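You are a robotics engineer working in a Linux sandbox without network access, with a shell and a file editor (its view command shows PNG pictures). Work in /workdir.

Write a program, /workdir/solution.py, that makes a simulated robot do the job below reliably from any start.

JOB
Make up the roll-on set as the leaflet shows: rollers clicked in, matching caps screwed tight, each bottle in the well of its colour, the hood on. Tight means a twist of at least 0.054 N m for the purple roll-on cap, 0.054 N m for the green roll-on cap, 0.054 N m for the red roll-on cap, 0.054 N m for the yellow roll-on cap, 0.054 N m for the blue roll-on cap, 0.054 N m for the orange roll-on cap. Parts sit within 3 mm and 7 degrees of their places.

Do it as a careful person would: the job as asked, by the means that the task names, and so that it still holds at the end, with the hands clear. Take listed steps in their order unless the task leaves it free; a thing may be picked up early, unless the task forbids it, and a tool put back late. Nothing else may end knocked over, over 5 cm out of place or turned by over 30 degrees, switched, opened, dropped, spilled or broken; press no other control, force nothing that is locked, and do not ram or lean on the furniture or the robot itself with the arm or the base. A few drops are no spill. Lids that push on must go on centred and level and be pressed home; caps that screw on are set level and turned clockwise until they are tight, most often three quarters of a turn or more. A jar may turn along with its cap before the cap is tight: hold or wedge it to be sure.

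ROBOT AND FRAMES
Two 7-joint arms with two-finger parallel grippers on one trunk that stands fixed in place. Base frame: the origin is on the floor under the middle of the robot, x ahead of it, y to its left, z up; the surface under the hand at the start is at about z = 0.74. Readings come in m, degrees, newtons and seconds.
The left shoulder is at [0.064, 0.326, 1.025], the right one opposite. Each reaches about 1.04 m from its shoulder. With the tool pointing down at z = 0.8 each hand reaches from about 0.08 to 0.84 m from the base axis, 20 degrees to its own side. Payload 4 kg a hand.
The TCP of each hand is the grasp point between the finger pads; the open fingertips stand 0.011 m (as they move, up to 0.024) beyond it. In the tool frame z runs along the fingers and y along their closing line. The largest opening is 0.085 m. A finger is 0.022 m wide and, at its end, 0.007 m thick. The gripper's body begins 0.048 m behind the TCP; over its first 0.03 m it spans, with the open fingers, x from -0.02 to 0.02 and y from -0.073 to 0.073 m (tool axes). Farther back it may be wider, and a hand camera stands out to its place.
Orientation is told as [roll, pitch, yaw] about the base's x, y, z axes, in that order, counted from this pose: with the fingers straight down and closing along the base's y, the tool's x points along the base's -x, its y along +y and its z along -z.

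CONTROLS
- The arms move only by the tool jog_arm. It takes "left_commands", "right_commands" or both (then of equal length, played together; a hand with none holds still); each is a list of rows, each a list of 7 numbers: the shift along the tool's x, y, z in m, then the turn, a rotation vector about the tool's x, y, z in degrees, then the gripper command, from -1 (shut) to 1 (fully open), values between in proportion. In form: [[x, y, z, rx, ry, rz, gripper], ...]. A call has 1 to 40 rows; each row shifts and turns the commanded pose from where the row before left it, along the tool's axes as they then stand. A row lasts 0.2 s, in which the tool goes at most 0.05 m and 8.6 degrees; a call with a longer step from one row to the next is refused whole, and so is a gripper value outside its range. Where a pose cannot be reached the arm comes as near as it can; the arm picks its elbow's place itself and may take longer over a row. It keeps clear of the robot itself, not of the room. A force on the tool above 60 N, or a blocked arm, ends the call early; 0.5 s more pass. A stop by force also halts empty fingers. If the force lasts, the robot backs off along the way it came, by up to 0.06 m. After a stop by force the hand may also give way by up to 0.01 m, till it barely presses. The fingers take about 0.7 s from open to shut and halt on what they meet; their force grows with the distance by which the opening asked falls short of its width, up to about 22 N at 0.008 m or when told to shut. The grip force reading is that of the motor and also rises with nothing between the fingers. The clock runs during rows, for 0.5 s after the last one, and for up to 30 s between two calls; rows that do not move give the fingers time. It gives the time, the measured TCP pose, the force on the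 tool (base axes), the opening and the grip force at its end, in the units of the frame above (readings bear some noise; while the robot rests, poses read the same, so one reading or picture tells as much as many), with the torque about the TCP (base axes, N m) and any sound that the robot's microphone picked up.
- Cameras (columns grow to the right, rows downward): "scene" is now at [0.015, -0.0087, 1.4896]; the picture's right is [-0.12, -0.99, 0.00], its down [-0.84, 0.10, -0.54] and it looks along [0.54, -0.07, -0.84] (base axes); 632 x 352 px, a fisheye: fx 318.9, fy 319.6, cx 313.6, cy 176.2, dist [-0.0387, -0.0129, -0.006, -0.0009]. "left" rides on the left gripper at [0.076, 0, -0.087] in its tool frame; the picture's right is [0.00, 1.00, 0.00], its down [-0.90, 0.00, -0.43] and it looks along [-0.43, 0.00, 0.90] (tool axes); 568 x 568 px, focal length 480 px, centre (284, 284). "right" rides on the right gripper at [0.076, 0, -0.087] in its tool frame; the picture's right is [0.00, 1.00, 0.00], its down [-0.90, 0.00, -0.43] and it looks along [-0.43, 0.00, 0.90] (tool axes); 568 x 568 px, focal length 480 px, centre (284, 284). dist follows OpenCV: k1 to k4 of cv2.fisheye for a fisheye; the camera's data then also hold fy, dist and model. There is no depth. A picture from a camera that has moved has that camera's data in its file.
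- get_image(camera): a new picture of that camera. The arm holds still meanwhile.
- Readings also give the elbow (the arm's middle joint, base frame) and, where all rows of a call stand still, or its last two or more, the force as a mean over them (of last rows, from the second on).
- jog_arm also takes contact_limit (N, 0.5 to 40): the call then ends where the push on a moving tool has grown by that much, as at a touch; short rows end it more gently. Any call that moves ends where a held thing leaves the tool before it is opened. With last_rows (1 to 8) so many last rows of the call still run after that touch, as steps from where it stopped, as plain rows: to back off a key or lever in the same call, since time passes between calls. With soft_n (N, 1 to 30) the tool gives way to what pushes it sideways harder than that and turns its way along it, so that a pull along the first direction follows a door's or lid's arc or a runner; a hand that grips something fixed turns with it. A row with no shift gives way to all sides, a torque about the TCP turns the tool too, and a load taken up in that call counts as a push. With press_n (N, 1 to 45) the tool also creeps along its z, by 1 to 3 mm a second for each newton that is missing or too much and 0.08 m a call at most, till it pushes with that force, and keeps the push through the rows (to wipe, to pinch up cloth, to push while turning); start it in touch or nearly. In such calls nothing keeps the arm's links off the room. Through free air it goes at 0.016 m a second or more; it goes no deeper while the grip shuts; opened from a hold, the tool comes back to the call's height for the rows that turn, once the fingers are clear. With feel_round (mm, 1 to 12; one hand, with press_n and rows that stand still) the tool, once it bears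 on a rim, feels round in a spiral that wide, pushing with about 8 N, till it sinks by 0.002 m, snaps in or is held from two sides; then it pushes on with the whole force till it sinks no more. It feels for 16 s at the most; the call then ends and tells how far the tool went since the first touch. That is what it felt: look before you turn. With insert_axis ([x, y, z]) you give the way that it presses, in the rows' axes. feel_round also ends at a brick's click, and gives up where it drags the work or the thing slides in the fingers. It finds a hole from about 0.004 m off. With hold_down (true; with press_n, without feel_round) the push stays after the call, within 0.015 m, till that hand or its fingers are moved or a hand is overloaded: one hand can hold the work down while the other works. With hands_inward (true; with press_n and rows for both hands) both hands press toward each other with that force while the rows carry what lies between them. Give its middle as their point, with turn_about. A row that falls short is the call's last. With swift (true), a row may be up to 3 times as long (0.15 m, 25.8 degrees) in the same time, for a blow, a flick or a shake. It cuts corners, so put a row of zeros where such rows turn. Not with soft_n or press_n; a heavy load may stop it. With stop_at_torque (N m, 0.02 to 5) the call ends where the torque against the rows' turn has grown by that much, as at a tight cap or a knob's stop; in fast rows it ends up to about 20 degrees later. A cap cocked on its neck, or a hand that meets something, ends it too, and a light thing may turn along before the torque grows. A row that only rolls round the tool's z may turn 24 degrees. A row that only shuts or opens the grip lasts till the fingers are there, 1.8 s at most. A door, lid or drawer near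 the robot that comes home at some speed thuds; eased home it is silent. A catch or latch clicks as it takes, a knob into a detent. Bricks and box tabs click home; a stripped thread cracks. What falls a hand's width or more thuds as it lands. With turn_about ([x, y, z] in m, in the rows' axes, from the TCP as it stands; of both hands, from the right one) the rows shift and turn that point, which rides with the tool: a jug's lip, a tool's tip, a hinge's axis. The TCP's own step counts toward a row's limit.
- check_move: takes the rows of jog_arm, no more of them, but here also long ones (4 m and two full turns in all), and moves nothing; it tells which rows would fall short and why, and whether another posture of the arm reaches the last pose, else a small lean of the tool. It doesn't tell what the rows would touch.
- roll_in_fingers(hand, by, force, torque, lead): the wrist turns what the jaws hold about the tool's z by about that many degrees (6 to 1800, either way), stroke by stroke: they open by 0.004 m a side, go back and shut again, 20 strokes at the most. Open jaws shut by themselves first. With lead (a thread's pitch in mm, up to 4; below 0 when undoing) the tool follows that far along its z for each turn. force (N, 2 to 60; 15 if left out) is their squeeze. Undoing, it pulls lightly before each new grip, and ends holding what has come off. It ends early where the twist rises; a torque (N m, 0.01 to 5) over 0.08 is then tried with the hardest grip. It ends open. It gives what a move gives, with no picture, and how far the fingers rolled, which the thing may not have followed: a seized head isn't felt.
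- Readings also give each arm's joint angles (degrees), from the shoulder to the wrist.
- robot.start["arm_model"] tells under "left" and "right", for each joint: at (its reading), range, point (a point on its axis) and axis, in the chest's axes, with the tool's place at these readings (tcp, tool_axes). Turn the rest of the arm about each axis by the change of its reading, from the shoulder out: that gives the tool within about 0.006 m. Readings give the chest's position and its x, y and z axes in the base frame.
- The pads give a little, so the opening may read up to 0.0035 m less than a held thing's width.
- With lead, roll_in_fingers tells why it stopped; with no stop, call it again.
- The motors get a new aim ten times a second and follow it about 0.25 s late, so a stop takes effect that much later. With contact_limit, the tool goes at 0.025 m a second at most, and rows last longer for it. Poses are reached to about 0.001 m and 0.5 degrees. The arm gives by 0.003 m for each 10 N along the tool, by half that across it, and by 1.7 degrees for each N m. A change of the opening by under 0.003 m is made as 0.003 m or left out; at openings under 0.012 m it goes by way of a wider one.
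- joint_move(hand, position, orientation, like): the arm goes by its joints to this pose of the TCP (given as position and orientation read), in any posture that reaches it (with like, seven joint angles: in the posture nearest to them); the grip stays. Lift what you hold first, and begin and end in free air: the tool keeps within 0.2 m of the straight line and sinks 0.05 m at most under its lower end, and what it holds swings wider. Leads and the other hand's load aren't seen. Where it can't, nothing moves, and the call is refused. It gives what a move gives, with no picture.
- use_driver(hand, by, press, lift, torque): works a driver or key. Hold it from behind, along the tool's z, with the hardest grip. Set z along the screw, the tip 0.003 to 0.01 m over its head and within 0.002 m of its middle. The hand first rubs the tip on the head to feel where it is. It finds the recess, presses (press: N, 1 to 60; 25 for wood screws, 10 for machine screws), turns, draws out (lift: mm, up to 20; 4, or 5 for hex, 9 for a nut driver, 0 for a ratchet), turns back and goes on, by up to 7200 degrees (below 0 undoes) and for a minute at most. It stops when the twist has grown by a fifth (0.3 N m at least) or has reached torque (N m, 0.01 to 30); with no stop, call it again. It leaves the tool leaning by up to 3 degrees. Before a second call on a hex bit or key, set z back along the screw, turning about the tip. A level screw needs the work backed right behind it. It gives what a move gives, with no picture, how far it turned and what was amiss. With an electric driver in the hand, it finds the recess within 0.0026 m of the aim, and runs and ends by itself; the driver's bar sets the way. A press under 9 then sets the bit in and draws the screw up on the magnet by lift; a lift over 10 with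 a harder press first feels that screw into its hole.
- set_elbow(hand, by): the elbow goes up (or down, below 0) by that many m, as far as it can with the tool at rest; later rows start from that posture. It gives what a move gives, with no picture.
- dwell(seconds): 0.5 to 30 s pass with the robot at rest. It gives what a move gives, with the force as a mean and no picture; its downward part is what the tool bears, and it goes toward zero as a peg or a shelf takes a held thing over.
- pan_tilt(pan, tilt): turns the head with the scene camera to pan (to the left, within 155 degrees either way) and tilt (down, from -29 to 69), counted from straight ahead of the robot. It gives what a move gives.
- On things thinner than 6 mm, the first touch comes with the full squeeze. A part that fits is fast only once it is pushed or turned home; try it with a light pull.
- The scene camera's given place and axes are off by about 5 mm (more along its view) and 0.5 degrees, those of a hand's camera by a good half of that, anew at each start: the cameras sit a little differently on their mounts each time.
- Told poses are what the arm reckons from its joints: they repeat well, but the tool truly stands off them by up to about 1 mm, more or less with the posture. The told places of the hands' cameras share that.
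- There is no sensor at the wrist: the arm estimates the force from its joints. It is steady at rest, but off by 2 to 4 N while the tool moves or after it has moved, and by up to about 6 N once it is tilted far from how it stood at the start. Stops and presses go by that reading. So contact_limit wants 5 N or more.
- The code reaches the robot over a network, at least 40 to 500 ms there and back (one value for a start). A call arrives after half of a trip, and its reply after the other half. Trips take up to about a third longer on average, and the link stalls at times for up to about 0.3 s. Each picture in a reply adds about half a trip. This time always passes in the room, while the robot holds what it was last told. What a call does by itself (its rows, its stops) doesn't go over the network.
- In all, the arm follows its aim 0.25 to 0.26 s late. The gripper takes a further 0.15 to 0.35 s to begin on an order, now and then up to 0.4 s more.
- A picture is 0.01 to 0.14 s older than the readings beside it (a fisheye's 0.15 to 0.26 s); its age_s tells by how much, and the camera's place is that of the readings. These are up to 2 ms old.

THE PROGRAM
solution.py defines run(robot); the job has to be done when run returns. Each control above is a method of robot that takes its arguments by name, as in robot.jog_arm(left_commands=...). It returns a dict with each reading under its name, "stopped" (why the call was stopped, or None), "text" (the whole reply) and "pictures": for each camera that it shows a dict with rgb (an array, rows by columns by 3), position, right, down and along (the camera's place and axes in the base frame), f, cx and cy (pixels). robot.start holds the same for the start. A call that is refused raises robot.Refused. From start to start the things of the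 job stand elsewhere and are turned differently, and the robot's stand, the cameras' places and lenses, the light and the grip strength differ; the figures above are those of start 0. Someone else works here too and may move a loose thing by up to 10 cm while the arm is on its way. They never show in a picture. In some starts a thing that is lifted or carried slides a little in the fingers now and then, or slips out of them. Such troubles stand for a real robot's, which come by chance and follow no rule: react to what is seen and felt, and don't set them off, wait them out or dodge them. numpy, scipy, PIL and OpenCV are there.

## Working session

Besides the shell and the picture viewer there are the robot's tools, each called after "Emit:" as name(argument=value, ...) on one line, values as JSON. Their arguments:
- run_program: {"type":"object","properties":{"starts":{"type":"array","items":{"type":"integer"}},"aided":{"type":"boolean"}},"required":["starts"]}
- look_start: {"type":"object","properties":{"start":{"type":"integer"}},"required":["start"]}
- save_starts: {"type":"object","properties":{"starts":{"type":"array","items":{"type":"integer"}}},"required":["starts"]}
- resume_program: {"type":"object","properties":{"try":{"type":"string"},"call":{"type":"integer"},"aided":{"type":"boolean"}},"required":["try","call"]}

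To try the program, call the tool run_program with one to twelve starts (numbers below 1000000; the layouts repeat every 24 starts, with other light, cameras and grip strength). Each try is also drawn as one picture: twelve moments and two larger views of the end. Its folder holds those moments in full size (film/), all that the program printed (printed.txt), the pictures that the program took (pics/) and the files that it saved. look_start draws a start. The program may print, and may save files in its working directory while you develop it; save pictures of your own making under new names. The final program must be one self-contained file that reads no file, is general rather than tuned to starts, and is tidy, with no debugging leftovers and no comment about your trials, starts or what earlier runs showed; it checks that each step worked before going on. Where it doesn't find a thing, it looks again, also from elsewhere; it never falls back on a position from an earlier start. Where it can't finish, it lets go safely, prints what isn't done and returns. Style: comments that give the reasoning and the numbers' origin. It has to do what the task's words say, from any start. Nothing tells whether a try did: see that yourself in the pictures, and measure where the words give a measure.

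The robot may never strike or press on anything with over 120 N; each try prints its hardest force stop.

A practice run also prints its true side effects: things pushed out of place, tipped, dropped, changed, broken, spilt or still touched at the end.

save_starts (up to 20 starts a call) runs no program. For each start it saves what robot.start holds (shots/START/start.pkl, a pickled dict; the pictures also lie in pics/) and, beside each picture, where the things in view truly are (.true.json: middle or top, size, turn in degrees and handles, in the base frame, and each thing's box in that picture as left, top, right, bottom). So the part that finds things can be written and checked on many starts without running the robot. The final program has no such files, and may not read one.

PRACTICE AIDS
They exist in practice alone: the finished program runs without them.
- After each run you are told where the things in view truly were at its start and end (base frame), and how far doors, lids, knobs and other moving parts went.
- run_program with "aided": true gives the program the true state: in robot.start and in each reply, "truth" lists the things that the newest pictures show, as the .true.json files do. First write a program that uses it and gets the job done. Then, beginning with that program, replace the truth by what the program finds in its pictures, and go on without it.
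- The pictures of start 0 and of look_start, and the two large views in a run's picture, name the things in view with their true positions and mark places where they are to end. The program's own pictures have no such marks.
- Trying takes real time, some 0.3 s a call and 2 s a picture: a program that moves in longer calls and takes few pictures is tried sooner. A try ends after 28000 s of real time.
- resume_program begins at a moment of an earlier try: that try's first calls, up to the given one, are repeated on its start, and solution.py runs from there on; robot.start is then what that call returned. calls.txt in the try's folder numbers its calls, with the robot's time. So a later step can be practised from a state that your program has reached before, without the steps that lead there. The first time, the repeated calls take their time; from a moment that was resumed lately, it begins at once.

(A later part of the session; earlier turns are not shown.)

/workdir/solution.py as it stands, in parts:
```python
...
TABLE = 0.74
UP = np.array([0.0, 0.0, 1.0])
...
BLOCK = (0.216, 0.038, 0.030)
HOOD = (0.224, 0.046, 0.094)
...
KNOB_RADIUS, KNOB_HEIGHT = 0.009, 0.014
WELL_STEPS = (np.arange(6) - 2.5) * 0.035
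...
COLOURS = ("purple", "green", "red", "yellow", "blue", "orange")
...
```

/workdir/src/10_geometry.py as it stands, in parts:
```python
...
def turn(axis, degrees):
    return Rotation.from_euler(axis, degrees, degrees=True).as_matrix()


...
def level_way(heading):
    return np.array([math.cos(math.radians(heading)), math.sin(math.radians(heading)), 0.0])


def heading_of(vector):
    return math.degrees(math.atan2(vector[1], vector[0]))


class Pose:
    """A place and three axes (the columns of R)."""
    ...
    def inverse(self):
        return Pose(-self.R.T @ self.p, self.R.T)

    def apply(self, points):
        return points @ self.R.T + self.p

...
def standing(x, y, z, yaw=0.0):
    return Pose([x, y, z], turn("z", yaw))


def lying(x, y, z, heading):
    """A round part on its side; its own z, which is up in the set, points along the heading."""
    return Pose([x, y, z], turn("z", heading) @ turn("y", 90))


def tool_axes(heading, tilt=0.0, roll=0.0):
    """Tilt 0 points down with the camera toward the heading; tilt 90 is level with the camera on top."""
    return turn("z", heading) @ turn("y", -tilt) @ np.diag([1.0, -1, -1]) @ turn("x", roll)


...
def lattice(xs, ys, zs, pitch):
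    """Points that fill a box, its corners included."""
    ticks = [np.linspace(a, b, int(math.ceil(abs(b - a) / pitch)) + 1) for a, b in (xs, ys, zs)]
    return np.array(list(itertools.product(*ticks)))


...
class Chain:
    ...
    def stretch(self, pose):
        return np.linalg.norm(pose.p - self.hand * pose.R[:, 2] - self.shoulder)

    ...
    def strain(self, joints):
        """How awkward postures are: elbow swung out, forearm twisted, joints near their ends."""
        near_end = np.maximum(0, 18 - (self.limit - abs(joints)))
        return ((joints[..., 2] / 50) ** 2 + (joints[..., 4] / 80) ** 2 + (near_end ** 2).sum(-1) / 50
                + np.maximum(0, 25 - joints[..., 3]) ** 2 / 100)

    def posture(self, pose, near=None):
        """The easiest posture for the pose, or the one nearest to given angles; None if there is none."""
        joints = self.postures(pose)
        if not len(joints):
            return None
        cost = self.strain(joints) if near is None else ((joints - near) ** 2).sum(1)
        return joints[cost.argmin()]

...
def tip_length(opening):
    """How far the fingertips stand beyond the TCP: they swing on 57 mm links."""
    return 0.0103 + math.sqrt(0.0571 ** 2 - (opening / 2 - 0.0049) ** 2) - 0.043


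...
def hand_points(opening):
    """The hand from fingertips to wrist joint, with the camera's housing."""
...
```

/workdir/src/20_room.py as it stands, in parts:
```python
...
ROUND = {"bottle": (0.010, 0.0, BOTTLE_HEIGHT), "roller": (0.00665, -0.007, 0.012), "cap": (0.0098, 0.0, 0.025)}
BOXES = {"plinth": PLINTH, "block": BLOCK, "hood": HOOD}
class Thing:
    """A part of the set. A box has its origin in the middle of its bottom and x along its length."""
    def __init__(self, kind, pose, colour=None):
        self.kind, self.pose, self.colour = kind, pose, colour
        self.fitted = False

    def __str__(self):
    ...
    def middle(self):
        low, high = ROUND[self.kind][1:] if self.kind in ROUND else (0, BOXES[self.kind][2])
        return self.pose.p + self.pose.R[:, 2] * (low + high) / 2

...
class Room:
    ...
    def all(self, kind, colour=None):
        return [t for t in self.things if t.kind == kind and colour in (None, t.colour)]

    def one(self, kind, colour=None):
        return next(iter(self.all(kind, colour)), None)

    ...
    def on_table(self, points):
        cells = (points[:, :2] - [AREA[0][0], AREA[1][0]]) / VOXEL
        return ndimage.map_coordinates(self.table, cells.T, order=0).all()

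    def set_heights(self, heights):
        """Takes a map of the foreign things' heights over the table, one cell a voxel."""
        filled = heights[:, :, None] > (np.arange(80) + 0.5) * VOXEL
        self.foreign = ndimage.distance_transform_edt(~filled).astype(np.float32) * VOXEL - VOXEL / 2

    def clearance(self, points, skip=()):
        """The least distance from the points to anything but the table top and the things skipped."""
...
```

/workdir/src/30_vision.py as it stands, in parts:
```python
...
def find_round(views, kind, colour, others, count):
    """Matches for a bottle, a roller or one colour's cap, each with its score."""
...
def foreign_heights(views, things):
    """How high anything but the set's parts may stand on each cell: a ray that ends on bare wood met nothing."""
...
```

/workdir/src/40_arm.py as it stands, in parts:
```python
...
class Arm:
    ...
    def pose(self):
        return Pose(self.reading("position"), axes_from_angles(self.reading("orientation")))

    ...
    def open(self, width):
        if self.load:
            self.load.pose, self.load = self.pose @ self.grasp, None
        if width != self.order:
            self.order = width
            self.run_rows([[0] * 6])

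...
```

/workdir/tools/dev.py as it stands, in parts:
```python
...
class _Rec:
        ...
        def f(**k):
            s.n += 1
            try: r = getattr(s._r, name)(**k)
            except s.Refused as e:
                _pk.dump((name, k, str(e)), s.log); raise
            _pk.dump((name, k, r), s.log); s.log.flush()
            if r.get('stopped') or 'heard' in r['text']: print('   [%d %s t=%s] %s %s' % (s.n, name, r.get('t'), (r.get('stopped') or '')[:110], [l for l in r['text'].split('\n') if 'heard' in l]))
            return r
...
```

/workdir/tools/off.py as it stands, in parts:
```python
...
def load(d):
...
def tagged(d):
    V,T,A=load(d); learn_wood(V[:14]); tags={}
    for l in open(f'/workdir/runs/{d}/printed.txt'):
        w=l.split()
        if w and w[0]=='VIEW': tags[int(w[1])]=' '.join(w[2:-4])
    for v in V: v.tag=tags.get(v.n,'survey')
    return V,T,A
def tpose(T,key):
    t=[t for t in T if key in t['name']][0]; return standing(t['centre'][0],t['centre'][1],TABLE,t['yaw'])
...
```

View /workdir/start0/pics/000_scene.png

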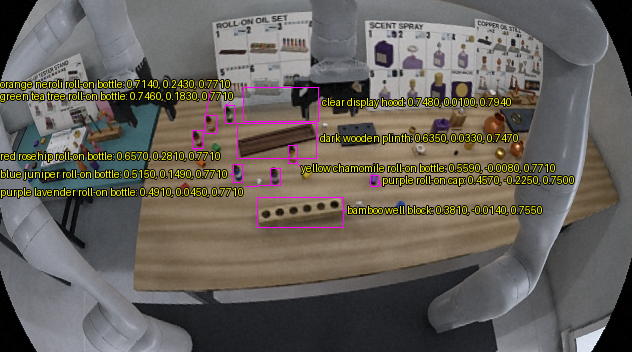

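View /workdir/runs/016_start0/film.png

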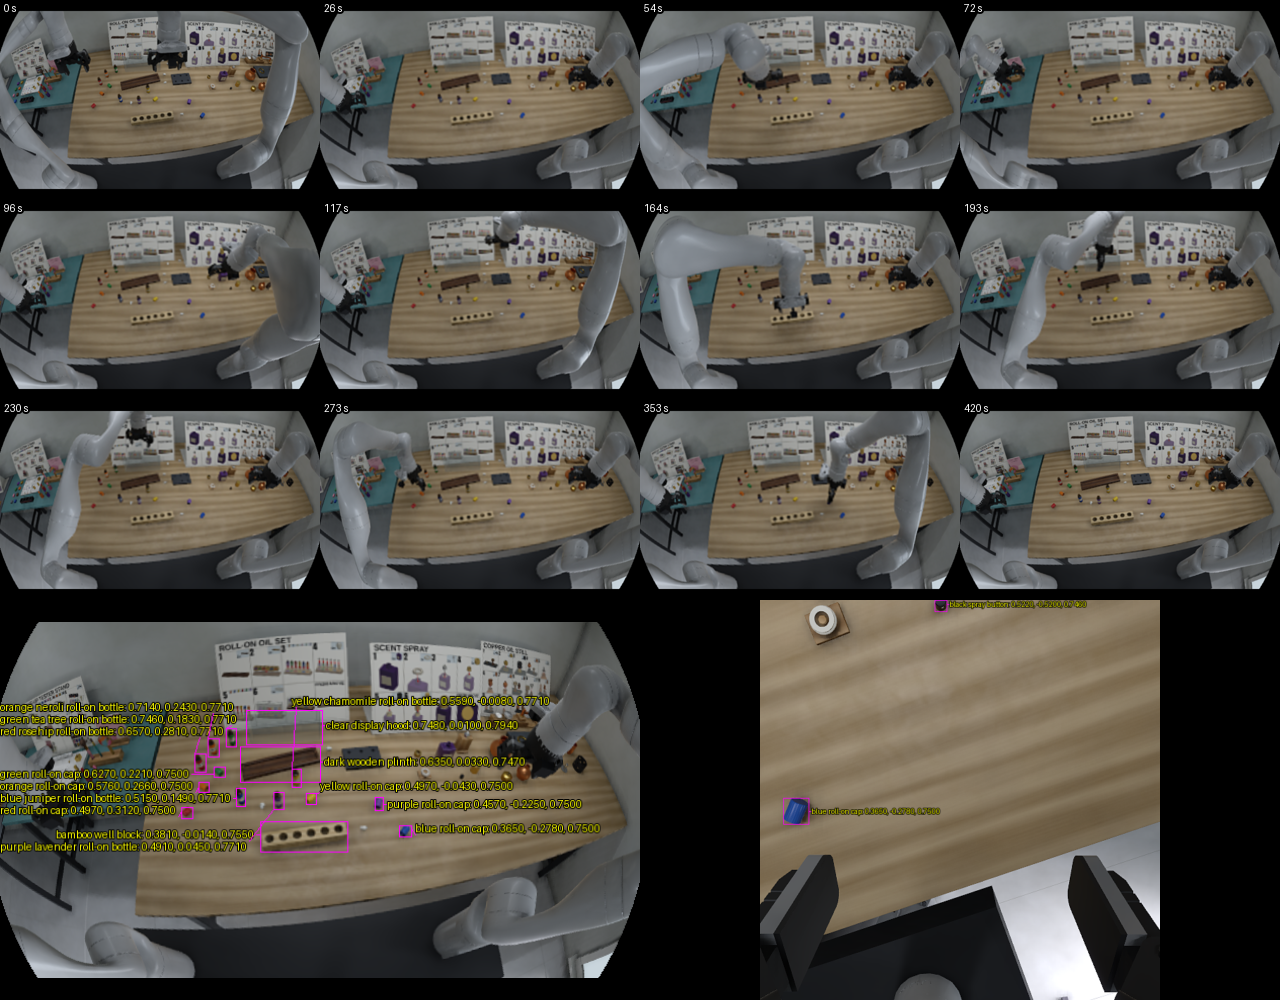

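```bash
cd /workdir; for i in 6 7 8 9 10 11; do echo "--- p$i"; cat tools/p$i.py; done; cat runs/013_start0/printed.txt | cut -c1-260 | tail -25
```

```text
--- p6
def run(robot):
    b=C(robot); h='right'
    def st(tag,r):
        print(tag,r[h+'_position'],r[h+'_orientation'],'F',r[h+'_wrist_force'],'M',r[h+'_moment'],extra(r),relang(b))
    b.grip(h,0.03); b.go(h,[0.6415,0.02,0.843]); b.grip(h,0)
    for pn in (5,5,5,5,10,10,15,20,25,30):
        r=b.call('jog_arm',right_commands=[[0,0,0,0,0,0,-1]]*5+[[0,0,0,0,0,5,-1]]*4,press_n=pn); st('turn %d'%pn,r)
--- p7
def run(robot):
    b=C(robot); h='right'
    def st(tag,r):
        print(tag,r[h+'_position'],r[h+'_orientation'],'F',r[h+'_wrist_force'],'M',r[h+'_moment'],'t',r['t'],extra(r),relang(b))
    st('start',b.last)
    b.grip(h,0.028)
    b.fine(h,[0.6415,0.0195,0.846],rpy(0,0,-120))
    for k in range(5):
        r=b.call('roll_in_fingers',hand=h,by=360,force=15,torque=0.07,lead=2.6); st('roll',r)
        print(r['stopped'],[k for k in r if not k.startswith(('left','right'))])
--- p8
def run(robot):
    b=C(robot); h='right'
    def st(tag,r):
        print(tag,r[h+'_position'],r[h+'_orientation'],'F',r[h+'_wrist_force'],'M',r[h+'_moment'],'ML',r['left_moment'],'t',r['t'],extra(r),relang(b))
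    b.grip(h,0.028)
    R=level(18,8); w=np.array([0.6405,0.0175,0.794])
    b.go('left',[0.55,0.22,0.95])
    p=w-0.07*R[:,2]+[0,0,0.03]
    b.jm('left',p,R,like=best('left',p,R)); b.grip('left',0.03)
    b.go('left',w-0.05*R[:,2]); look(b,'left','h0')
    b.go('left',w-0.012*R[:,2],step=0.01); look(b,'left','h1'); b.grip('left',0); look(b,'left','h2')
    b.fine(h,[0.6405,0.0175,0.846],rpy(0,0,-120))
    for k in range(5):
        r=b.call('roll_in_fingers',hand=h,by=360,force=15,torque=0.07,lead=2.6); st('roll',r)
        print(r['stopped'],[k for k in r if not k.startswith(('left','right'))]); look(b,'left','r%d'%k)
--- p9
def run(robot):
    b=C(robot); h='right'
    def st(tag,r):
        print(tag,r[h+'_position'],r[h+'_orientation'],'F',r[h+'_wrist_force'],'M',r[h+'_moment'],'ML',r['left_moment'],'t',r['t'],extra(r),relang(b))
    for tq,f in ((0.05,15),(0.06,22),(0.08,22),(0.08,22),(0.1,22),(0.13,22),(0.16,22),(0.2,22),(0.3,22)):
        r=b.call('roll_in_fingers',hand=h,by=60,force=f,torque=tq,lead=2.6); st('roll %s'%tq,r)
--- p10
def run(robot):
    b=C(robot); h='right'
    print(b.last['right_position'],b.last['right_wrist_force'])
    b.rel(h,[0,0,0.002]); b.grip(h,0.022); look(b,h,'a0'); b.pic('left','a0l')
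    R=level(25); w=np.array([0.6405,0.0172,0.832])
    b.rel(h,[0,0,0.022]); look(b,h,'a1'); b.pic('left','a1l'); b.grip(h,0)
    b.fine(h,w-0.012*R[:,2]+[0,0,0.016],R,dz=0.002,n=2)
    b.rel(h,[0,0,-0.015],step=0.002,contact_limit=5);  look(b,h,'a2'); b.pic('left','a2l')
    for i in range(10):
        r=b.call('jog_arm',right_commands=[[-0.001,0,0,0,0,0,-1]]*3+[[0,0,0,0,0,0,-1]]*2); b.show(h,'push',r)
        if 'snap' in r['text'] or r['right_wrist_force'][2]>36: break
    look(b,h,'a3'); b.pic('left','a3l'); print(tr(b.r.get_image(camera='left'),'plinth','yellow','roller'))
    b.call('jog_arm',right_commands=[[0.01,0,0,0,0,0,-1]]*5); look(b,h,'a4'); b.pic('left','a4l'); print(tr(b.r.get_image(camera='left'),'plinth','yellow','roller'))
--- p11
def run(robot):
    b=C(robot); h='right'
    b.go('left',[0.45,0.40,1.0])
    def cam_at(X,d,yaw,pitch):
        R=Rz(yaw)@Ry(pitch)@R0
        return np.array(X)-R@(MP+MOUNT[:,2]*d),R
    k=[0.748,0.01,0.84]
    for i,(d,yaw,pitch) in enumerate([(0.28,-160,25),(0.2,-160,25),(0.25,20,-10),(0.25,20,-30),(0.25,-70,0)]):
        p,R=cam_at(k,d,yaw,pitch); q=best(h,p,R); print(p,q)
        if q is None: continue
        b.jm(h,p,R,like=q); look(b,h,'v%d'%i)
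    R=Rz(20)@Ry(-12)@R0; p=np.array(k)-0.016*R[:,2]
    b.jm(h,p+[0,0,0.08],R,like=best(h,p,R)); b.grip(h,0.035); look(b,h,'g0')
    b.fine(h,p+[0,0,0.004],R); look(b,h,'g1'); b.grip(h,0); b.call('dwell',seconds=1); print(b.last['right_wrist_force'])
    b.rel(h,[0,0,0.03],step=0.01); look(b,h,'g2'); r=b.call('dwell',seconds=2); print(b.last['right_wrist_force'],tr(b.r.get_image(camera='scene'),'hood'))
    b.rel(h,[0,0,-0.04],step=0.005,contact_limit=5); b.grip(h,0.035); b.rel(h,[0,0,0.1])
    R=rpy(0,0,-80); p=np.array([0.635,0.033,0.757])
    b.jm(h,p+[0,0,0.15],R,like=best(h,p,R)); b.grip(h,0.075); b.go(h,p+[0,0,0.008]); b.grip(h,0); b.rel(h,[0,0,0.08]); b.rel(h,[-0.065,0.06,0]); b.rel(h,[0,0,-0.06]);b.rel(h,[0,0,-0.04],step=0.005,contact_limit=5); b.grip(h,0.075); b.rel(h,[0,0,0.15])
[0.6215, 0.008, 0.8312] [1.9, -3.9, 4.9]
go err [-0.4 -0.3 -1.9] [-0.1  0.3  0. ] right [0.6211, 0.0077, 0.8313] [136.7, 90.0, -18.3] F [2.4, -3.7, 2.6] M [-0.21, -0.08, 0.49] w 0.0125 21.9 t 150.0 
grip right 0.022 0.0215 0.1 None
go err [-1.1 -0.7 -2.2] [-0.1  0.3  0. ] right [0.6204, 0.0073, 0.853] [86.9, 90.0, -68.1] F [3.1, -3.2, 1.4] M [-0.37, 0.06, 0.24] w 0.0215 0.1 t 155.0 
grip right 0 0.0 17.9 None
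  fine [-0.1  0.3 -0.6] [-0. -0.  0.]
  fine [-0.1  0.3  0.7] [-0. -0. -0.]
go err [0.  0.4 7.2] [ 0.1 -0.4  0.1] right [0.6302, 0.0131, 0.8427] [170.1, 89.6, 15.1] F [2.6, -3.3, 3.0] M [-0.28, 0.09, 0.32] w 0.0 12.5 t 164.6 stopped in row 7 (right hand): the force on the tool changed by as much as was asked; the commanded pose now li
push right [0.6298, 0.0124, 0.8424] [119.9, 89.8, -35.0] F [3.1, -3.0, 5.7] M [-0.24, 0.11, 0.32] w 0.0 12.7 t 168.7 
push right [0.6302, 0.0131, 0.8424] [154.2, 89.5, -0.8] F [2.5, -3.3, 9.3] M [-0.26, -0.02, 0.35] w 0.0 11.7 t 170.5 
push right [0.6307, 0.0131, 0.8421] [166.5, 89.2, 11.6] F [2.4, -3.3, 12.9] M [-0.27, -0.04, 0.36] w 0.0 12.5 t 172.4 
push right [0.6317, 0.0133, 0.8418] [169.8, 89.0, 14.9] F [1.5, -3.7, 15.3] M [-0.3, -0.03, 0.37] w 0.0 11.9 t 174.2 
push right [0.6311, 0.0132, 0.841] [173.7, 88.7, 18.7] F [0.8, -3.1, 18.0] M [-0.31, -0.1, 0.26] w 0.0 12.4 t 176.0 heard: snap
[('dark wooden plinth', [0.636, 0.033, 0.747], -81.0, 0, {}), ('yellow chamomile roll-', [0.64, 0.017, 0.788], -141.0, 2, {}), ('white roller insert', [0.764, -0.155, 0.747], 47.0, 90, {}), ('white roller insert', [0.674, -0.119, 0.746], -174.0, 90, {}), ('whi
[('dark wooden plinth', [0.636, 0.033, 0.747], -81.0, 0, {}), ('yellow chamomile roll-', [0.64, 0.017, 0.788], -141.0, 0, {}), ('white roller insert', [0.764, -0.155, 0.747], 47.0, 90, {}), ('white roller insert', [0.674, -0.119, 0.746], -174.0, 90, {}), ('whi
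```

```bash
cd /workdir; python - <<'E'
import re
p='src/10_geometry.py'; s=open(p).read()
s=s.replace('''turn("z", heading) @ turn("y", -tilt) @ np.diag([1.0, -1, -1]) @ turn("x", roll)''','''turn("yxz", [-tilt, roll, heading]) @ np.diag([1.0, -1, -1])''')
open(p,'w').write(s)
p='src/20_room.py'; s=open(p).read()
s=s.replace('''        self.fitted = False
''','''        # Fitted: in its place in the set. Fast: also clicked in or screwed tight.
        self.fitted = self.fast = False
''')
s=s.replace('''ndimage.map_coordinates(self.table, cells.T, order=0).all()''','''ndimage.map_coordinates(self.table.astype(np.uint8), cells.T, order=0).all()''')
open(p,'w').write(s)
E
cat > src/50_plan.py <<'E'
# ---------------------------------------------------------------- grips

# For each kind: its width between the pads, the opening that goes round it, and two heights along its
# own z: the fingertips stay above the first, so that the part can go in, and the pads hold the second.
GRIPS = {"block": (BLOCK[1], 0.054, 0.014, 0.022), "bottle": (0.020, 0.032, 0.028, 0.038),
         "roller": (0.0133, 0.025, 0.0005, 0.004), "cap": (0.0196, 0.031, 0.003, 0.0125),
         "hood": (2 * KNOB_RADIUS, 0.032, HOOD[2] + 0.003, HOOD[2] + 0.013)}
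# The arm stands off its told height by up to 1 mm.
TABLE_GAP = 0.0015
# The fingers let go by this much: there are only 15 mm between two bottles of the set.
RELEASE = 0.007


def grip_pose(thing, turned, tilt, roll):
    """The tool's pose for a grip, or None if the pads would hold too little.
    Turned is counted from the axis of a lying part and from the length of a box."""
    width, opening, lowest, held = GRIPS[thing.kind]
    heading = turned + (heading_of(thing.pose.R[:, 2]) if thing.lies else thing.pose.yaw if thing.kind in BOXES else 0)
    axes, way, tip = tool_axes(heading, tilt, roll), level_way(heading), tip_length(width)
    centre = thing.pose.apply(UP * held)
    if thing.pose.R[2, 2] > 0.5:
        floor = thing.pose.p[2] + lowest
    else:
        floor = thing.pose.apply(thing.points())[:, 2].min() + TABLE_GAP
    side = opening / 2 + 0.007
    corner = (lattice((-0.011, 0.011), (-side, side), (tip, tip), 1.0) @ axes[2]).min()
    tcp = centre - axes[:, 2] * (centre[2] + corner - floor) / axes[2, 2]
    # The stretch of a level line through the held place that the pads cover.
    along = np.arange(-0.04, 0.04, 0.0005)
    line = (centre + np.outer(along, way) - tcp) @ axes
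    covered = along[(abs(line[:, 0]) <= 0.011) & (line[:, 2] < tip - 0.001)]
    if len(covered) < 12:
        return None
    tcp = tcp - way * covered.mean()
    if thing.lies:
        tcp = tcp + thing.pose.R[:, 2] * max(0, lowest - held + np.ptp(covered) / 2)
    return Pose(tcp, axes)


def grip_choices(thing):
    """(turned, tilt, roll) and how little each is liked. A lying part is best taken leaning toward its top:
    when it is set upright, the hand then points a little down and clears the table."""
    if thing.lies:
        for turned, lean, roll in itertools.product((0, 180), (-40, -30, -20, -12, -5, 0, 10, 20, 30, 40), (0, 5, -5, 9, -9)):
            yield (turned, lean if turned == 0 else -lean, roll), ((lean + 12) / 12) ** 2 + (roll / 3) ** 2
    elif thing.kind == "block":
        for turned, tilt in itertools.product((0, 180), range(-40, 41, 10)):
            yield (turned, tilt, 0), (tilt / 15) ** 2
    else:
        for turned, tilt in itertools.product(range(0, 360, 15), range(0, 61, 10)):
            yield (turned, tilt, 0), (tilt / 15) ** 2


def as_held(thing, tool):
    """The thing's pose in the tool's frame. A round part is spun so that its y is the closing line."""
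    grasp = tool.inverse() @ thing.pose
    return grasp @ Pose([0, 0, 0], turn("z", heading_of(grasp.R[1]) - 90)) if thing.kind in ROUND else grasp


def pose_cost(arm, pose, opening, skip, backs=(0.0,)):
    """How awkward and how tight a pose is, also when drawn back along the fingers; infinite if it cannot be."""
    joints = arm.chain.posture(pose)
    if joints is None or (pose.R @ arm.camera.mount.R)[2, 2] > -0.3:
        return math.inf
    hand = hand_points(opening)
    heights = pose.apply(hand)[:, 2] - TABLE
    if heights.min() < 0 or heights[hand[:, 2] < -0.045].min() < 0.012:
        return math.inf
    points = np.vstack([pose.apply(hand - UP * back) for back in backs])
    room = arm.room.clearance(points, skip)
    if room < 0.0005:
        return math.inf
    cost = arm.chain.strain(joints) / 2 + (max(0, arm.chain.stretch(pose) - arm.chain.reach + 0.02) / 0.007) ** 2
    if room < 0.008:
        # The set's bottles are known better than the rest, and they give way in their wells.
        rest = arm.room.clearance(points, [*skip, *(t for t in arm.room.things if t.fitted and t.kind in ROUND)])
        cost += (max(0, 0.003 - room) / 0.001) ** 2 + (max(0, 0.008 - rest) / 0.002) ** 2
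    return cost


def ending_cost(arm, pose, opening, skip):
    """At the set the closing line is to be level, and the hand is not to lie along the row of bottles."""
    along_row = pose.R[:, 2] @ arm.room.one("plinth").pose.R[:, 0]
    return pose_cost(arm, pose, opening, skip) + (pose.R[2, 1] / 0.15) ** 2 + (along_row / 0.35) ** 2


class Plan:
    """Which arm takes a thing with which grip, and the pose in which it is to end."""

    def __init__(self, arm, grip, goal, cost):
        self.arm, self.grip, self.goal, self.cost = arm, grip, goal, cost


def plan_move(arms, thing, goals, skip=(), shake=0.0):
    """The best way to take a thing and bring it to one of the goals, or None.
    Shake adds chance to the costs, so that a step which has failed is not done in the same way again."""
    width, opening = GRIPS[thing.kind][:2]
    chance = np.random.default_rng(round(shake * 100))
    picks = []
    for (grip, dislike), arm in itertools.product(grip_choices(thing), arms):
        tool = grip_pose(thing, *grip)
        if tool is not None:
            cost = dislike + pose_cost(arm, tool, opening, [thing], (0.0, 0.025, 0.06)) + shake * chance.random()
            picks.append((cost, arm, grip, as_held(thing, tool)))
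    spins = [Pose([0, 0, 0], turn("z", a)) for a in (range(0, 360, 10) if thing.kind in ROUND else [0])]
    goals = [goal @ spin for goal in goals for spin in spins]
    best, endings = Plan(None, None, None, math.inf), {}
    for cost, arm, grip, grasp in sorted(picks, key=lambda pick: pick[0]):
        if cost >= best.cost:
            break
        key = (arm, *np.round(grasp.R, 3).ravel())
        if key not in endings:
            tools = [goal @ grasp.inverse() for goal in goals]
            endings[key] = [ending_cost(arm, tool, width + RELEASE, [thing, *skip]) + shake * chance.random()
                            if abs(tool.R[2, 1]) < 0.25 else math.inf for tool in tools]
        if cost + min(endings[key], default=math.inf) < best.cost:
            best = Plan(arm, grip, goals[np.argmin(endings[key])], cost + min(endings[key]))
    return best if best.arm else None


def level_pose(arm, point, tilt, short, opening, skip):
    """The best pose for a level hand whose TCP stops short of a point, and its cost."""
    poses = [Pose(point - level_way(heading) * short, tool_axes(heading, tilt)) for heading in range(-90, 91, 5)]
    costs = [ending_cost(arm, pose, opening, skip) for pose in poses]
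    return poses[np.argmin(costs)], min(costs)


E
cat > /tmp/t3.py <<'E'
exec(open('/workdir/tools/off.py').read())
import pickle
for d in sys.argv[1:]:
    t0=time.time(); V,T,A=tagged(d); S=V[:14]; arms=list(A.values()); room=arms[0].room; things=room.things
    cache='/tmp/c_%s.pkl'%d
    if os.path.exists(cache): things+=pickle.load(open(cache,'rb'))
    else:
        things+=[Thing(k,tpose(T,k)) for k in BOXES]
        for col in COLOURS: things.append(max(find_round(S,'cap',col,things,1),key=lambda f:f[1])[0])
        for col in COLOURS: things.append(Thing('bottle',tpose([t for t in T if 'bottle' in t['name']],col),col))
        things+=[t for t,c in sorted(find_round(S,'roller',None,things,6),key=lambda f:-f[1])[:6]]
        pickle.dump(things,open(cache,'wb'))
    room.set_heights(foreign_heights(S,things)); pl=room.one('plinth'); b=room.one('block'); pl.fitted=True
    def show(th,p):
        if p is None:
            q=plan_move(arms,th,[lying(0.5,y,TABLE+0.01,h) for y in(-0.2,0.2) for h in (0,45,-45)],things)
            return '%s:NONE(%.2f,%.2f,h%.0f)%s'%(str(th)[:5],*th.middle[:2],heading_of(th.pose.R[:,2]),q and (q.grip,round(q.cost)))
        return '%s%s>%.0f/%.0f'%(p.arm.name[0],str(list(p.grip)).replace(' ',''),heading_of((p.goal@as_held(th,grip_pose(th,*p.grip)).inverse()).R@[1,0,1]),p.cost)
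    g=pl.pose+UP*0.007; print(d,pl.pose.p[:2],round(pl.pose.yaw),show(b,plan_move(arms,b,[g],[pl]))); b.pose=g; b.fitted=True; print('  ',end='')
    for th,s in zip(room.all('bottle'),WELL_STEPS):
        g=Pose(b.pose.apply(np.array([s,0,0.01]))); print(show(th,plan_move(arms,th,[g])),end=' '); th.pose=g; th.fitted=True
    for kind,h in (('roller',0.062),('cap',0.0575)):
        print('\n  ',end='')
        for th,bo in zip(room.all(kind),room.all('bottle')):
            g=bo.pose+UP*h; print(show(th,plan_move(arms,th,[g],[bo]+[t for t in room.all('roller') if np.linalg.norm(t.pose.p-g.p)<0.01])),end=' '); th.pose=g; th.fitted=True
    print('\n   hold',[[('%.0f'%heading_of(p.R[:,2]),round(float(c),1)) for p,c in (level_pose(a,bo.pose.p+UP*0.037,82,0.012,0.028,[bo,room.one('cap',bo.colour),b]+room.all('roller')) for a in arms)] for bo in room.all('bottle')[::5]],end='')
    h=room.one('hood'); print('  hood',show(h,plan_move(arms,h,[pl.pose+UP*0.014,(pl.pose+UP*0.014)@standing(0,0,0,180)])),'%.0fs'%(time.time()-t0))
E
export OMP_NUM_THREADS=1; python /tmp/t3.py 016_start0 016_start1 015_start2 016_start3 015_start4 015_start5 > /tmp/a.txt 2>&1 & python /tmp/t3.py 016_start6 016_start7 015_start8 016_start9 015_start10 016_start11 > /tmp/b.txt 2>&1; wait; cat /tmp/a.txt /tmp/b.txt
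```

```text
016_start0 [0.635 0.033] -80 l[0,0,0]>-80/0
  l[0,0,0]>-170/0 l[195,0,0]>-120/0 l[0,0,0]>-120/0 l[0,0,0]>-120/0 l[0,0,0]>-120/0 l[0,0,0]>-120/0 
  r[0,0,-5]>10/5 r[0,-12,0]>10/0 rolle:NONE(0.78,-0.24,h-95)None r[0,-12,0]>10/0 r[0,-5,0]>10/0 r[0,0,0]>10/17 
  r[0,-12,0]>10/0 l[0,-12,0]>10/0 l[0,-12,0]>10/0 r[0,-12,0]>10/0 r[0,-12,0]>10/0 l[0,-12,0]>10/0 
   hold [[('0', 0.6), ('0', 0.8)], [('20', 1.0), ('20', 0.5)]]  hood l[75,10,0]>-5/1 33s
016_start1 [ 0.7   -0.075] -92 r[0,0,0]>-92/4
  r[45,10,0]>0/0 r[0,0,0]>-130/1 l[345,10,0]>-60/1 r[0,0,0]>-120/0 r[45,20,0]>50/2 r[45,30,0]>50/5 
  r[0,-5,0]>-0/1 r[0,-12,0]>-0/0 r[0,-12,0]>-0/1 r[0,-12,0]>-0/0 r[0,-12,0]>-0/0 r[0,-12,0]>-0/0 
  r[0,-12,0]>-0/0 l[0,-12,0]>0/0 r[0,-12,0]>-0/0 r[0,-12,5]>-0/3 r[0,-12,0]>-0/0 orang:NONE(0.81,0.12,h-43)((0, 40, -9), 35) 
   hold [[('-15', 1.2), ('-15', 1.5)], [('10', 1.3), ('10', 0.9)]]  hood r[90,20,0]>-2/2 34s
015_start2 [ 0.675 -0.04 ] -90 r[0,10,0]>-90/2
  l[0,0,0]>180/0 l[15,0,0]>-130/0 l[0,0,0]>-130/0 l[0,10,0]>-60/1 l[0,10,0]>-60/1 r[45,10,0]>-60/1 
  r[0,-12,0]>-0/0 r[0,-12,0]>-0/6 r[0,-12,0]>-0/0 r[0,-12,0]>-0/0 r[0,-12,0]>-0/0 r[0,-12,0]>-0/0 
  r[0,-12,0]>-0/0 l[0,-12,0]>-0/0 r[0,-12,0]>-0/0 r[0,-5,-5]>-0/4 r[0,-20,0]>-0/1 r[0,-12,0]>-0/0 
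   hold [[('-10', 0.6), ('-10', 0.9)], [('10', 0.9), ('10', 0.5)]]  hood r[120,10,0]>30/1 23s
016_start3 [ 0.641 -0.084] -79 r[0,0,0]>-79/0
  l[0,0,0]>180/0 l[0,0,0]>-120/0 l[0,0,0]>-120/0 r[30,10,0]>60/1 r[0,0,0]>-120/0 r[0,0,0]>-120/0 
  rolle:NONE(0.76,-0.28,h-54)((0, 30, 5), 20) r[0,-12,0]>10/0 r[0,-12,-5]>10/3 r[0,-12,0]>10/0 r[0,-12,0]>10/0 r[0,-12,0]>10/0 
  purpl:NONE(0.66,-0.42,h-4)((180, 12, 0), 1) r[0,-12,0]>10/0 r[0,-12,0]>10/0 r[0,-12,0]>10/0 r[0,-12,0]>10/0 r[0,-12,0]>10/0 
   hold [[('0', 0.9), ('0', 0.9)], [('20', 1.5), ('20', 1.1)]]  hood r[90,10,0]>11/0 28s
015_start4 [ 0.605 -0.086] -88 r[0,0,0]>-88/0
  l[0,0,0]>-180/0 l[0,0,0]>-130/0 l[0,0,0]>-130/0 r[0,0,0]>-130/0 l[345,10,0]>-60/1 r[0,0,0]>-130/0 
  rolle:NONE(0.77,-0.29,h21)((180, 0, 0), 2) r[0,-12,0]>-0/0 r[0,-12,0]>-0/0 r[0,-12,-5]>-0/12 r[0,-12,5]>-0/3 r[0,-5,-5]>-0/4 
  l[0,-12,0]>-0/0 l[0,-12,9]>-0/29 r[0,-12,0]>-0/1 r[0,-12,0]>-0/1 r[0,-12,0]>-0/1 l[0,-12,0]>10/1 
   hold [[('-10', 1.0), ('-10', 1.3)], [('15', 1.6), ('15', 1.8)]]  hood r[90,10,0]>2/0 31s
015_start5 [0.629 0.002] -90 r[0,0,0]>-90/0
  l[15,0,0]>-170/0 l[0,0,0]>-130/0 l[0,0,0]>-130/0 l[0,0,0]>-130/0 l[0,0,0]>-100/0 l[0,0,0]>-130/0 
  l[0,-12,0]>-0/0 l[0,-12,0]>-0/0 r[0,-5,0]>0/1 rolle:NONE(0.69,-0.20,h-65)((180, 12, 0), 0) r[0,-12,0]>-0/0 r[0,-5,0]>-0/1 
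  l[0,-12,0]>-0/0 l[0,-12,0]>-0/0 red c:NONE(0.76,0.20,h-13)((180, 0, 0), 2) r[0,-12,0]>-0/0 r[0,-12,0]>-0/0 l[0,0,-5]>-0/4 
   hold [[('-10', 0.6), ('-10', 0.9)], [('10', 0.9), ('10', 0.6)]]  hood r[90,10,0]>0/0 28s
016_start6 [ 0.734 -0.067] -91 r[180,10,0]>89/1
  l[345,20,0]>-0/2 r[45,10,0]>50/1 r[45,10,0]>50/1 r[45,30,0]>50/5 r[60,10,0]>50/1 r[0,0,0]>-130/0 
  r[0,-12,0]>-0/0 r[0,-20,0]>-0/1 r[0,-5,-9]>-0/26 r[0,-12,0]>-0/1 r[0,-12,0]>-0/0 r[0,-12,0]>-0/0 
  r[0,-12,0]>-0/0 r[0,-12,0]>-0/0 l[0,-12,0]>-0/0 r[0,-5,-5]>-0/3 r[0,-12,0]>-0/0 l[0,-12,0]>-0/0 
   hold [[('-10', 1.1), ('-10', 1.3)], [('10', 1.1), ('10', 0.7)]]  hood r[90,20,0]>-1/2 31s
016_start7 [0.625 0.01 ] -90 l[0,0,0]>-90/0
  l[0,0,0]>-170/0 r[0,0,0]>-120/0 l[30,0,0]>-130/0 l[0,0,0]>-110/0 l[15,0,0]>-130/0 l[0,0,0]>-120/0 
  r[0,0,5]>-0/7 r[0,-12,0]>-0/0 l[0,-5,0]>-0/1 rolle:NONE(0.76,-0.07,h5)None r[0,0,0]>180/0 rolle:NONE(0.73,-0.53,h81)None 
  r[0,-12,0]>-0/0 l[0,-12,0]>-0/0 l[0,-12,0]>-0/0 r[0,-12,0]>-0/0 l[0,-12,0]>-0/0 l[0,-12,0]>-0/0 
   hold [[('-10', 0.6), ('-10', 0.9)], [('10', 0.9), ('10', 0.6)]]  hood l[90,10,0]>0/0 35s
015_start8 [0.689 0.025] -96 r[180,10,0]>84/1
  l[0,0,0]>-170/0 l[0,0,0]>-140/0 l[0,0,0]>-140/0 l[0,0,0]>-140/0 r[45,10,0]>40/1 l[0,10,0]>-70/1 
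  rolle:NONE(0.78,-0.16,h-17)None l[0,-12,0]>-10/0 r[0,-20,0]>-0/1 r[0,-12,0]>-0/0 r[0,-12,0]>-0/0 l[0,-12,0]>-10/0 
  l[0,-12,0]>-10/0 l[0,-5,-5]>-10/4 l[0,-12,0]>-0/0 r[0,-12,0]>-0/0 r[0,-12,0]>-0/0 r[0,-12,0]>-0/0 
   hold [[('-15', 1.1), ('-15', 1.5)], [('5', 1.0), ('5', 0.8)]]  hood r[90,20,0]>-6/2 26s
016_start9 [ 0.626 -0.159] -87 r[0,0,0]>-87/0
  r[0,0,0]>180/0 l[345,10,0]>-60/1 r[30,10,0]>50/1 r[0,0,0]>-130/0 r[30,10,0]>50/1 r[15,10,0]>50/1 
  rolle:NONE(0.75,-0.32,h17)((180, 0, 0), 1) r[0,-12,0]>-0/1 rolle:NONE(0.73,-0.37,h-5)((180, -20, 5), 10) r[0,-20,-5]>-0/4 rolle:NONE(0.71,-0.07,h32)((180, 0, 0), 2) l[0,-20,0]>10/1 
  r[0,0,5]>-0/4 r[0,-20,0]>10/1 r[0,-20,5]>10/8 r[0,-20,0]>10/1 r[0,-20,0]>10/3 l[0,-20,0]>10/1 
   hold [[('-10', 1.3), ('-10', 1.4)], [('-90', inf), ('50', 4.7)]]  hood r[0,0,0]>-87/0 26s
015_start10 [ 0.625 -0.09 ] -90 r[0,-20,0]>-90/3
  l[345,10,0]>180/0 l[0,0,0]>-100/0 l[0,0,0]>-130/0 r[0,0,0]>-130/0 r[0,0,0]>-130/0 r[15,0,0]>-130/0 
  l[0,-12,0]>-0/0 r[0,0,5]>-0/7 r[0,-5,0]>-0/1 r[0,0,0]>-0/15 r[0,-12,0]>-0/0 r[0,0,0]>-0/1 
  l[0,-12,0]>-0/0 r[0,-12,0]>-0/0 l[0,-12,0]>-0/0 r[0,-12,0]>-0/0 r[0,-12,0]>-0/0 l[0,-12,0]>-0/0 
   hold [[('-10', 0.6), ('-10', 0.9)], [('10', 1.0), ('10', 0.7)]]  hood r[90,10,0]>0/0 29s
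016_start11 [ 0.672 -0.123] -93 r[0,-10,0]>-93/2
  r[0,0,0]>180/0 r[0,0,0]>-130/0 r[0,0,0]>-130/0 r[60,20,0]>50/2 r[0,0,0]>-130/0 r[30,20,0]>130/2 
  r[0,-12,0]>-0/1 r[0,-12,0]>-0/0 r[0,0,0]>-0/6 r[0,-12,0]>0/0 r[0,-12,0]>-0/0 r[0,-12,0]>-0/0 
  r[0,-5,0]>-0/1 l[0,-12,0]>-0/0 l[0,-12,0]>-0/0 r[0,-12,0]>-0/0 r[0,-12,0]>-0/0 l[0,-12,0]>-0/0 
   hold [[('-15', 1.0), ('-15', 1.3)], [('10', 1.6), ('10', 1.2)]]  hood r[90,10,0]>-3/0 28s
```

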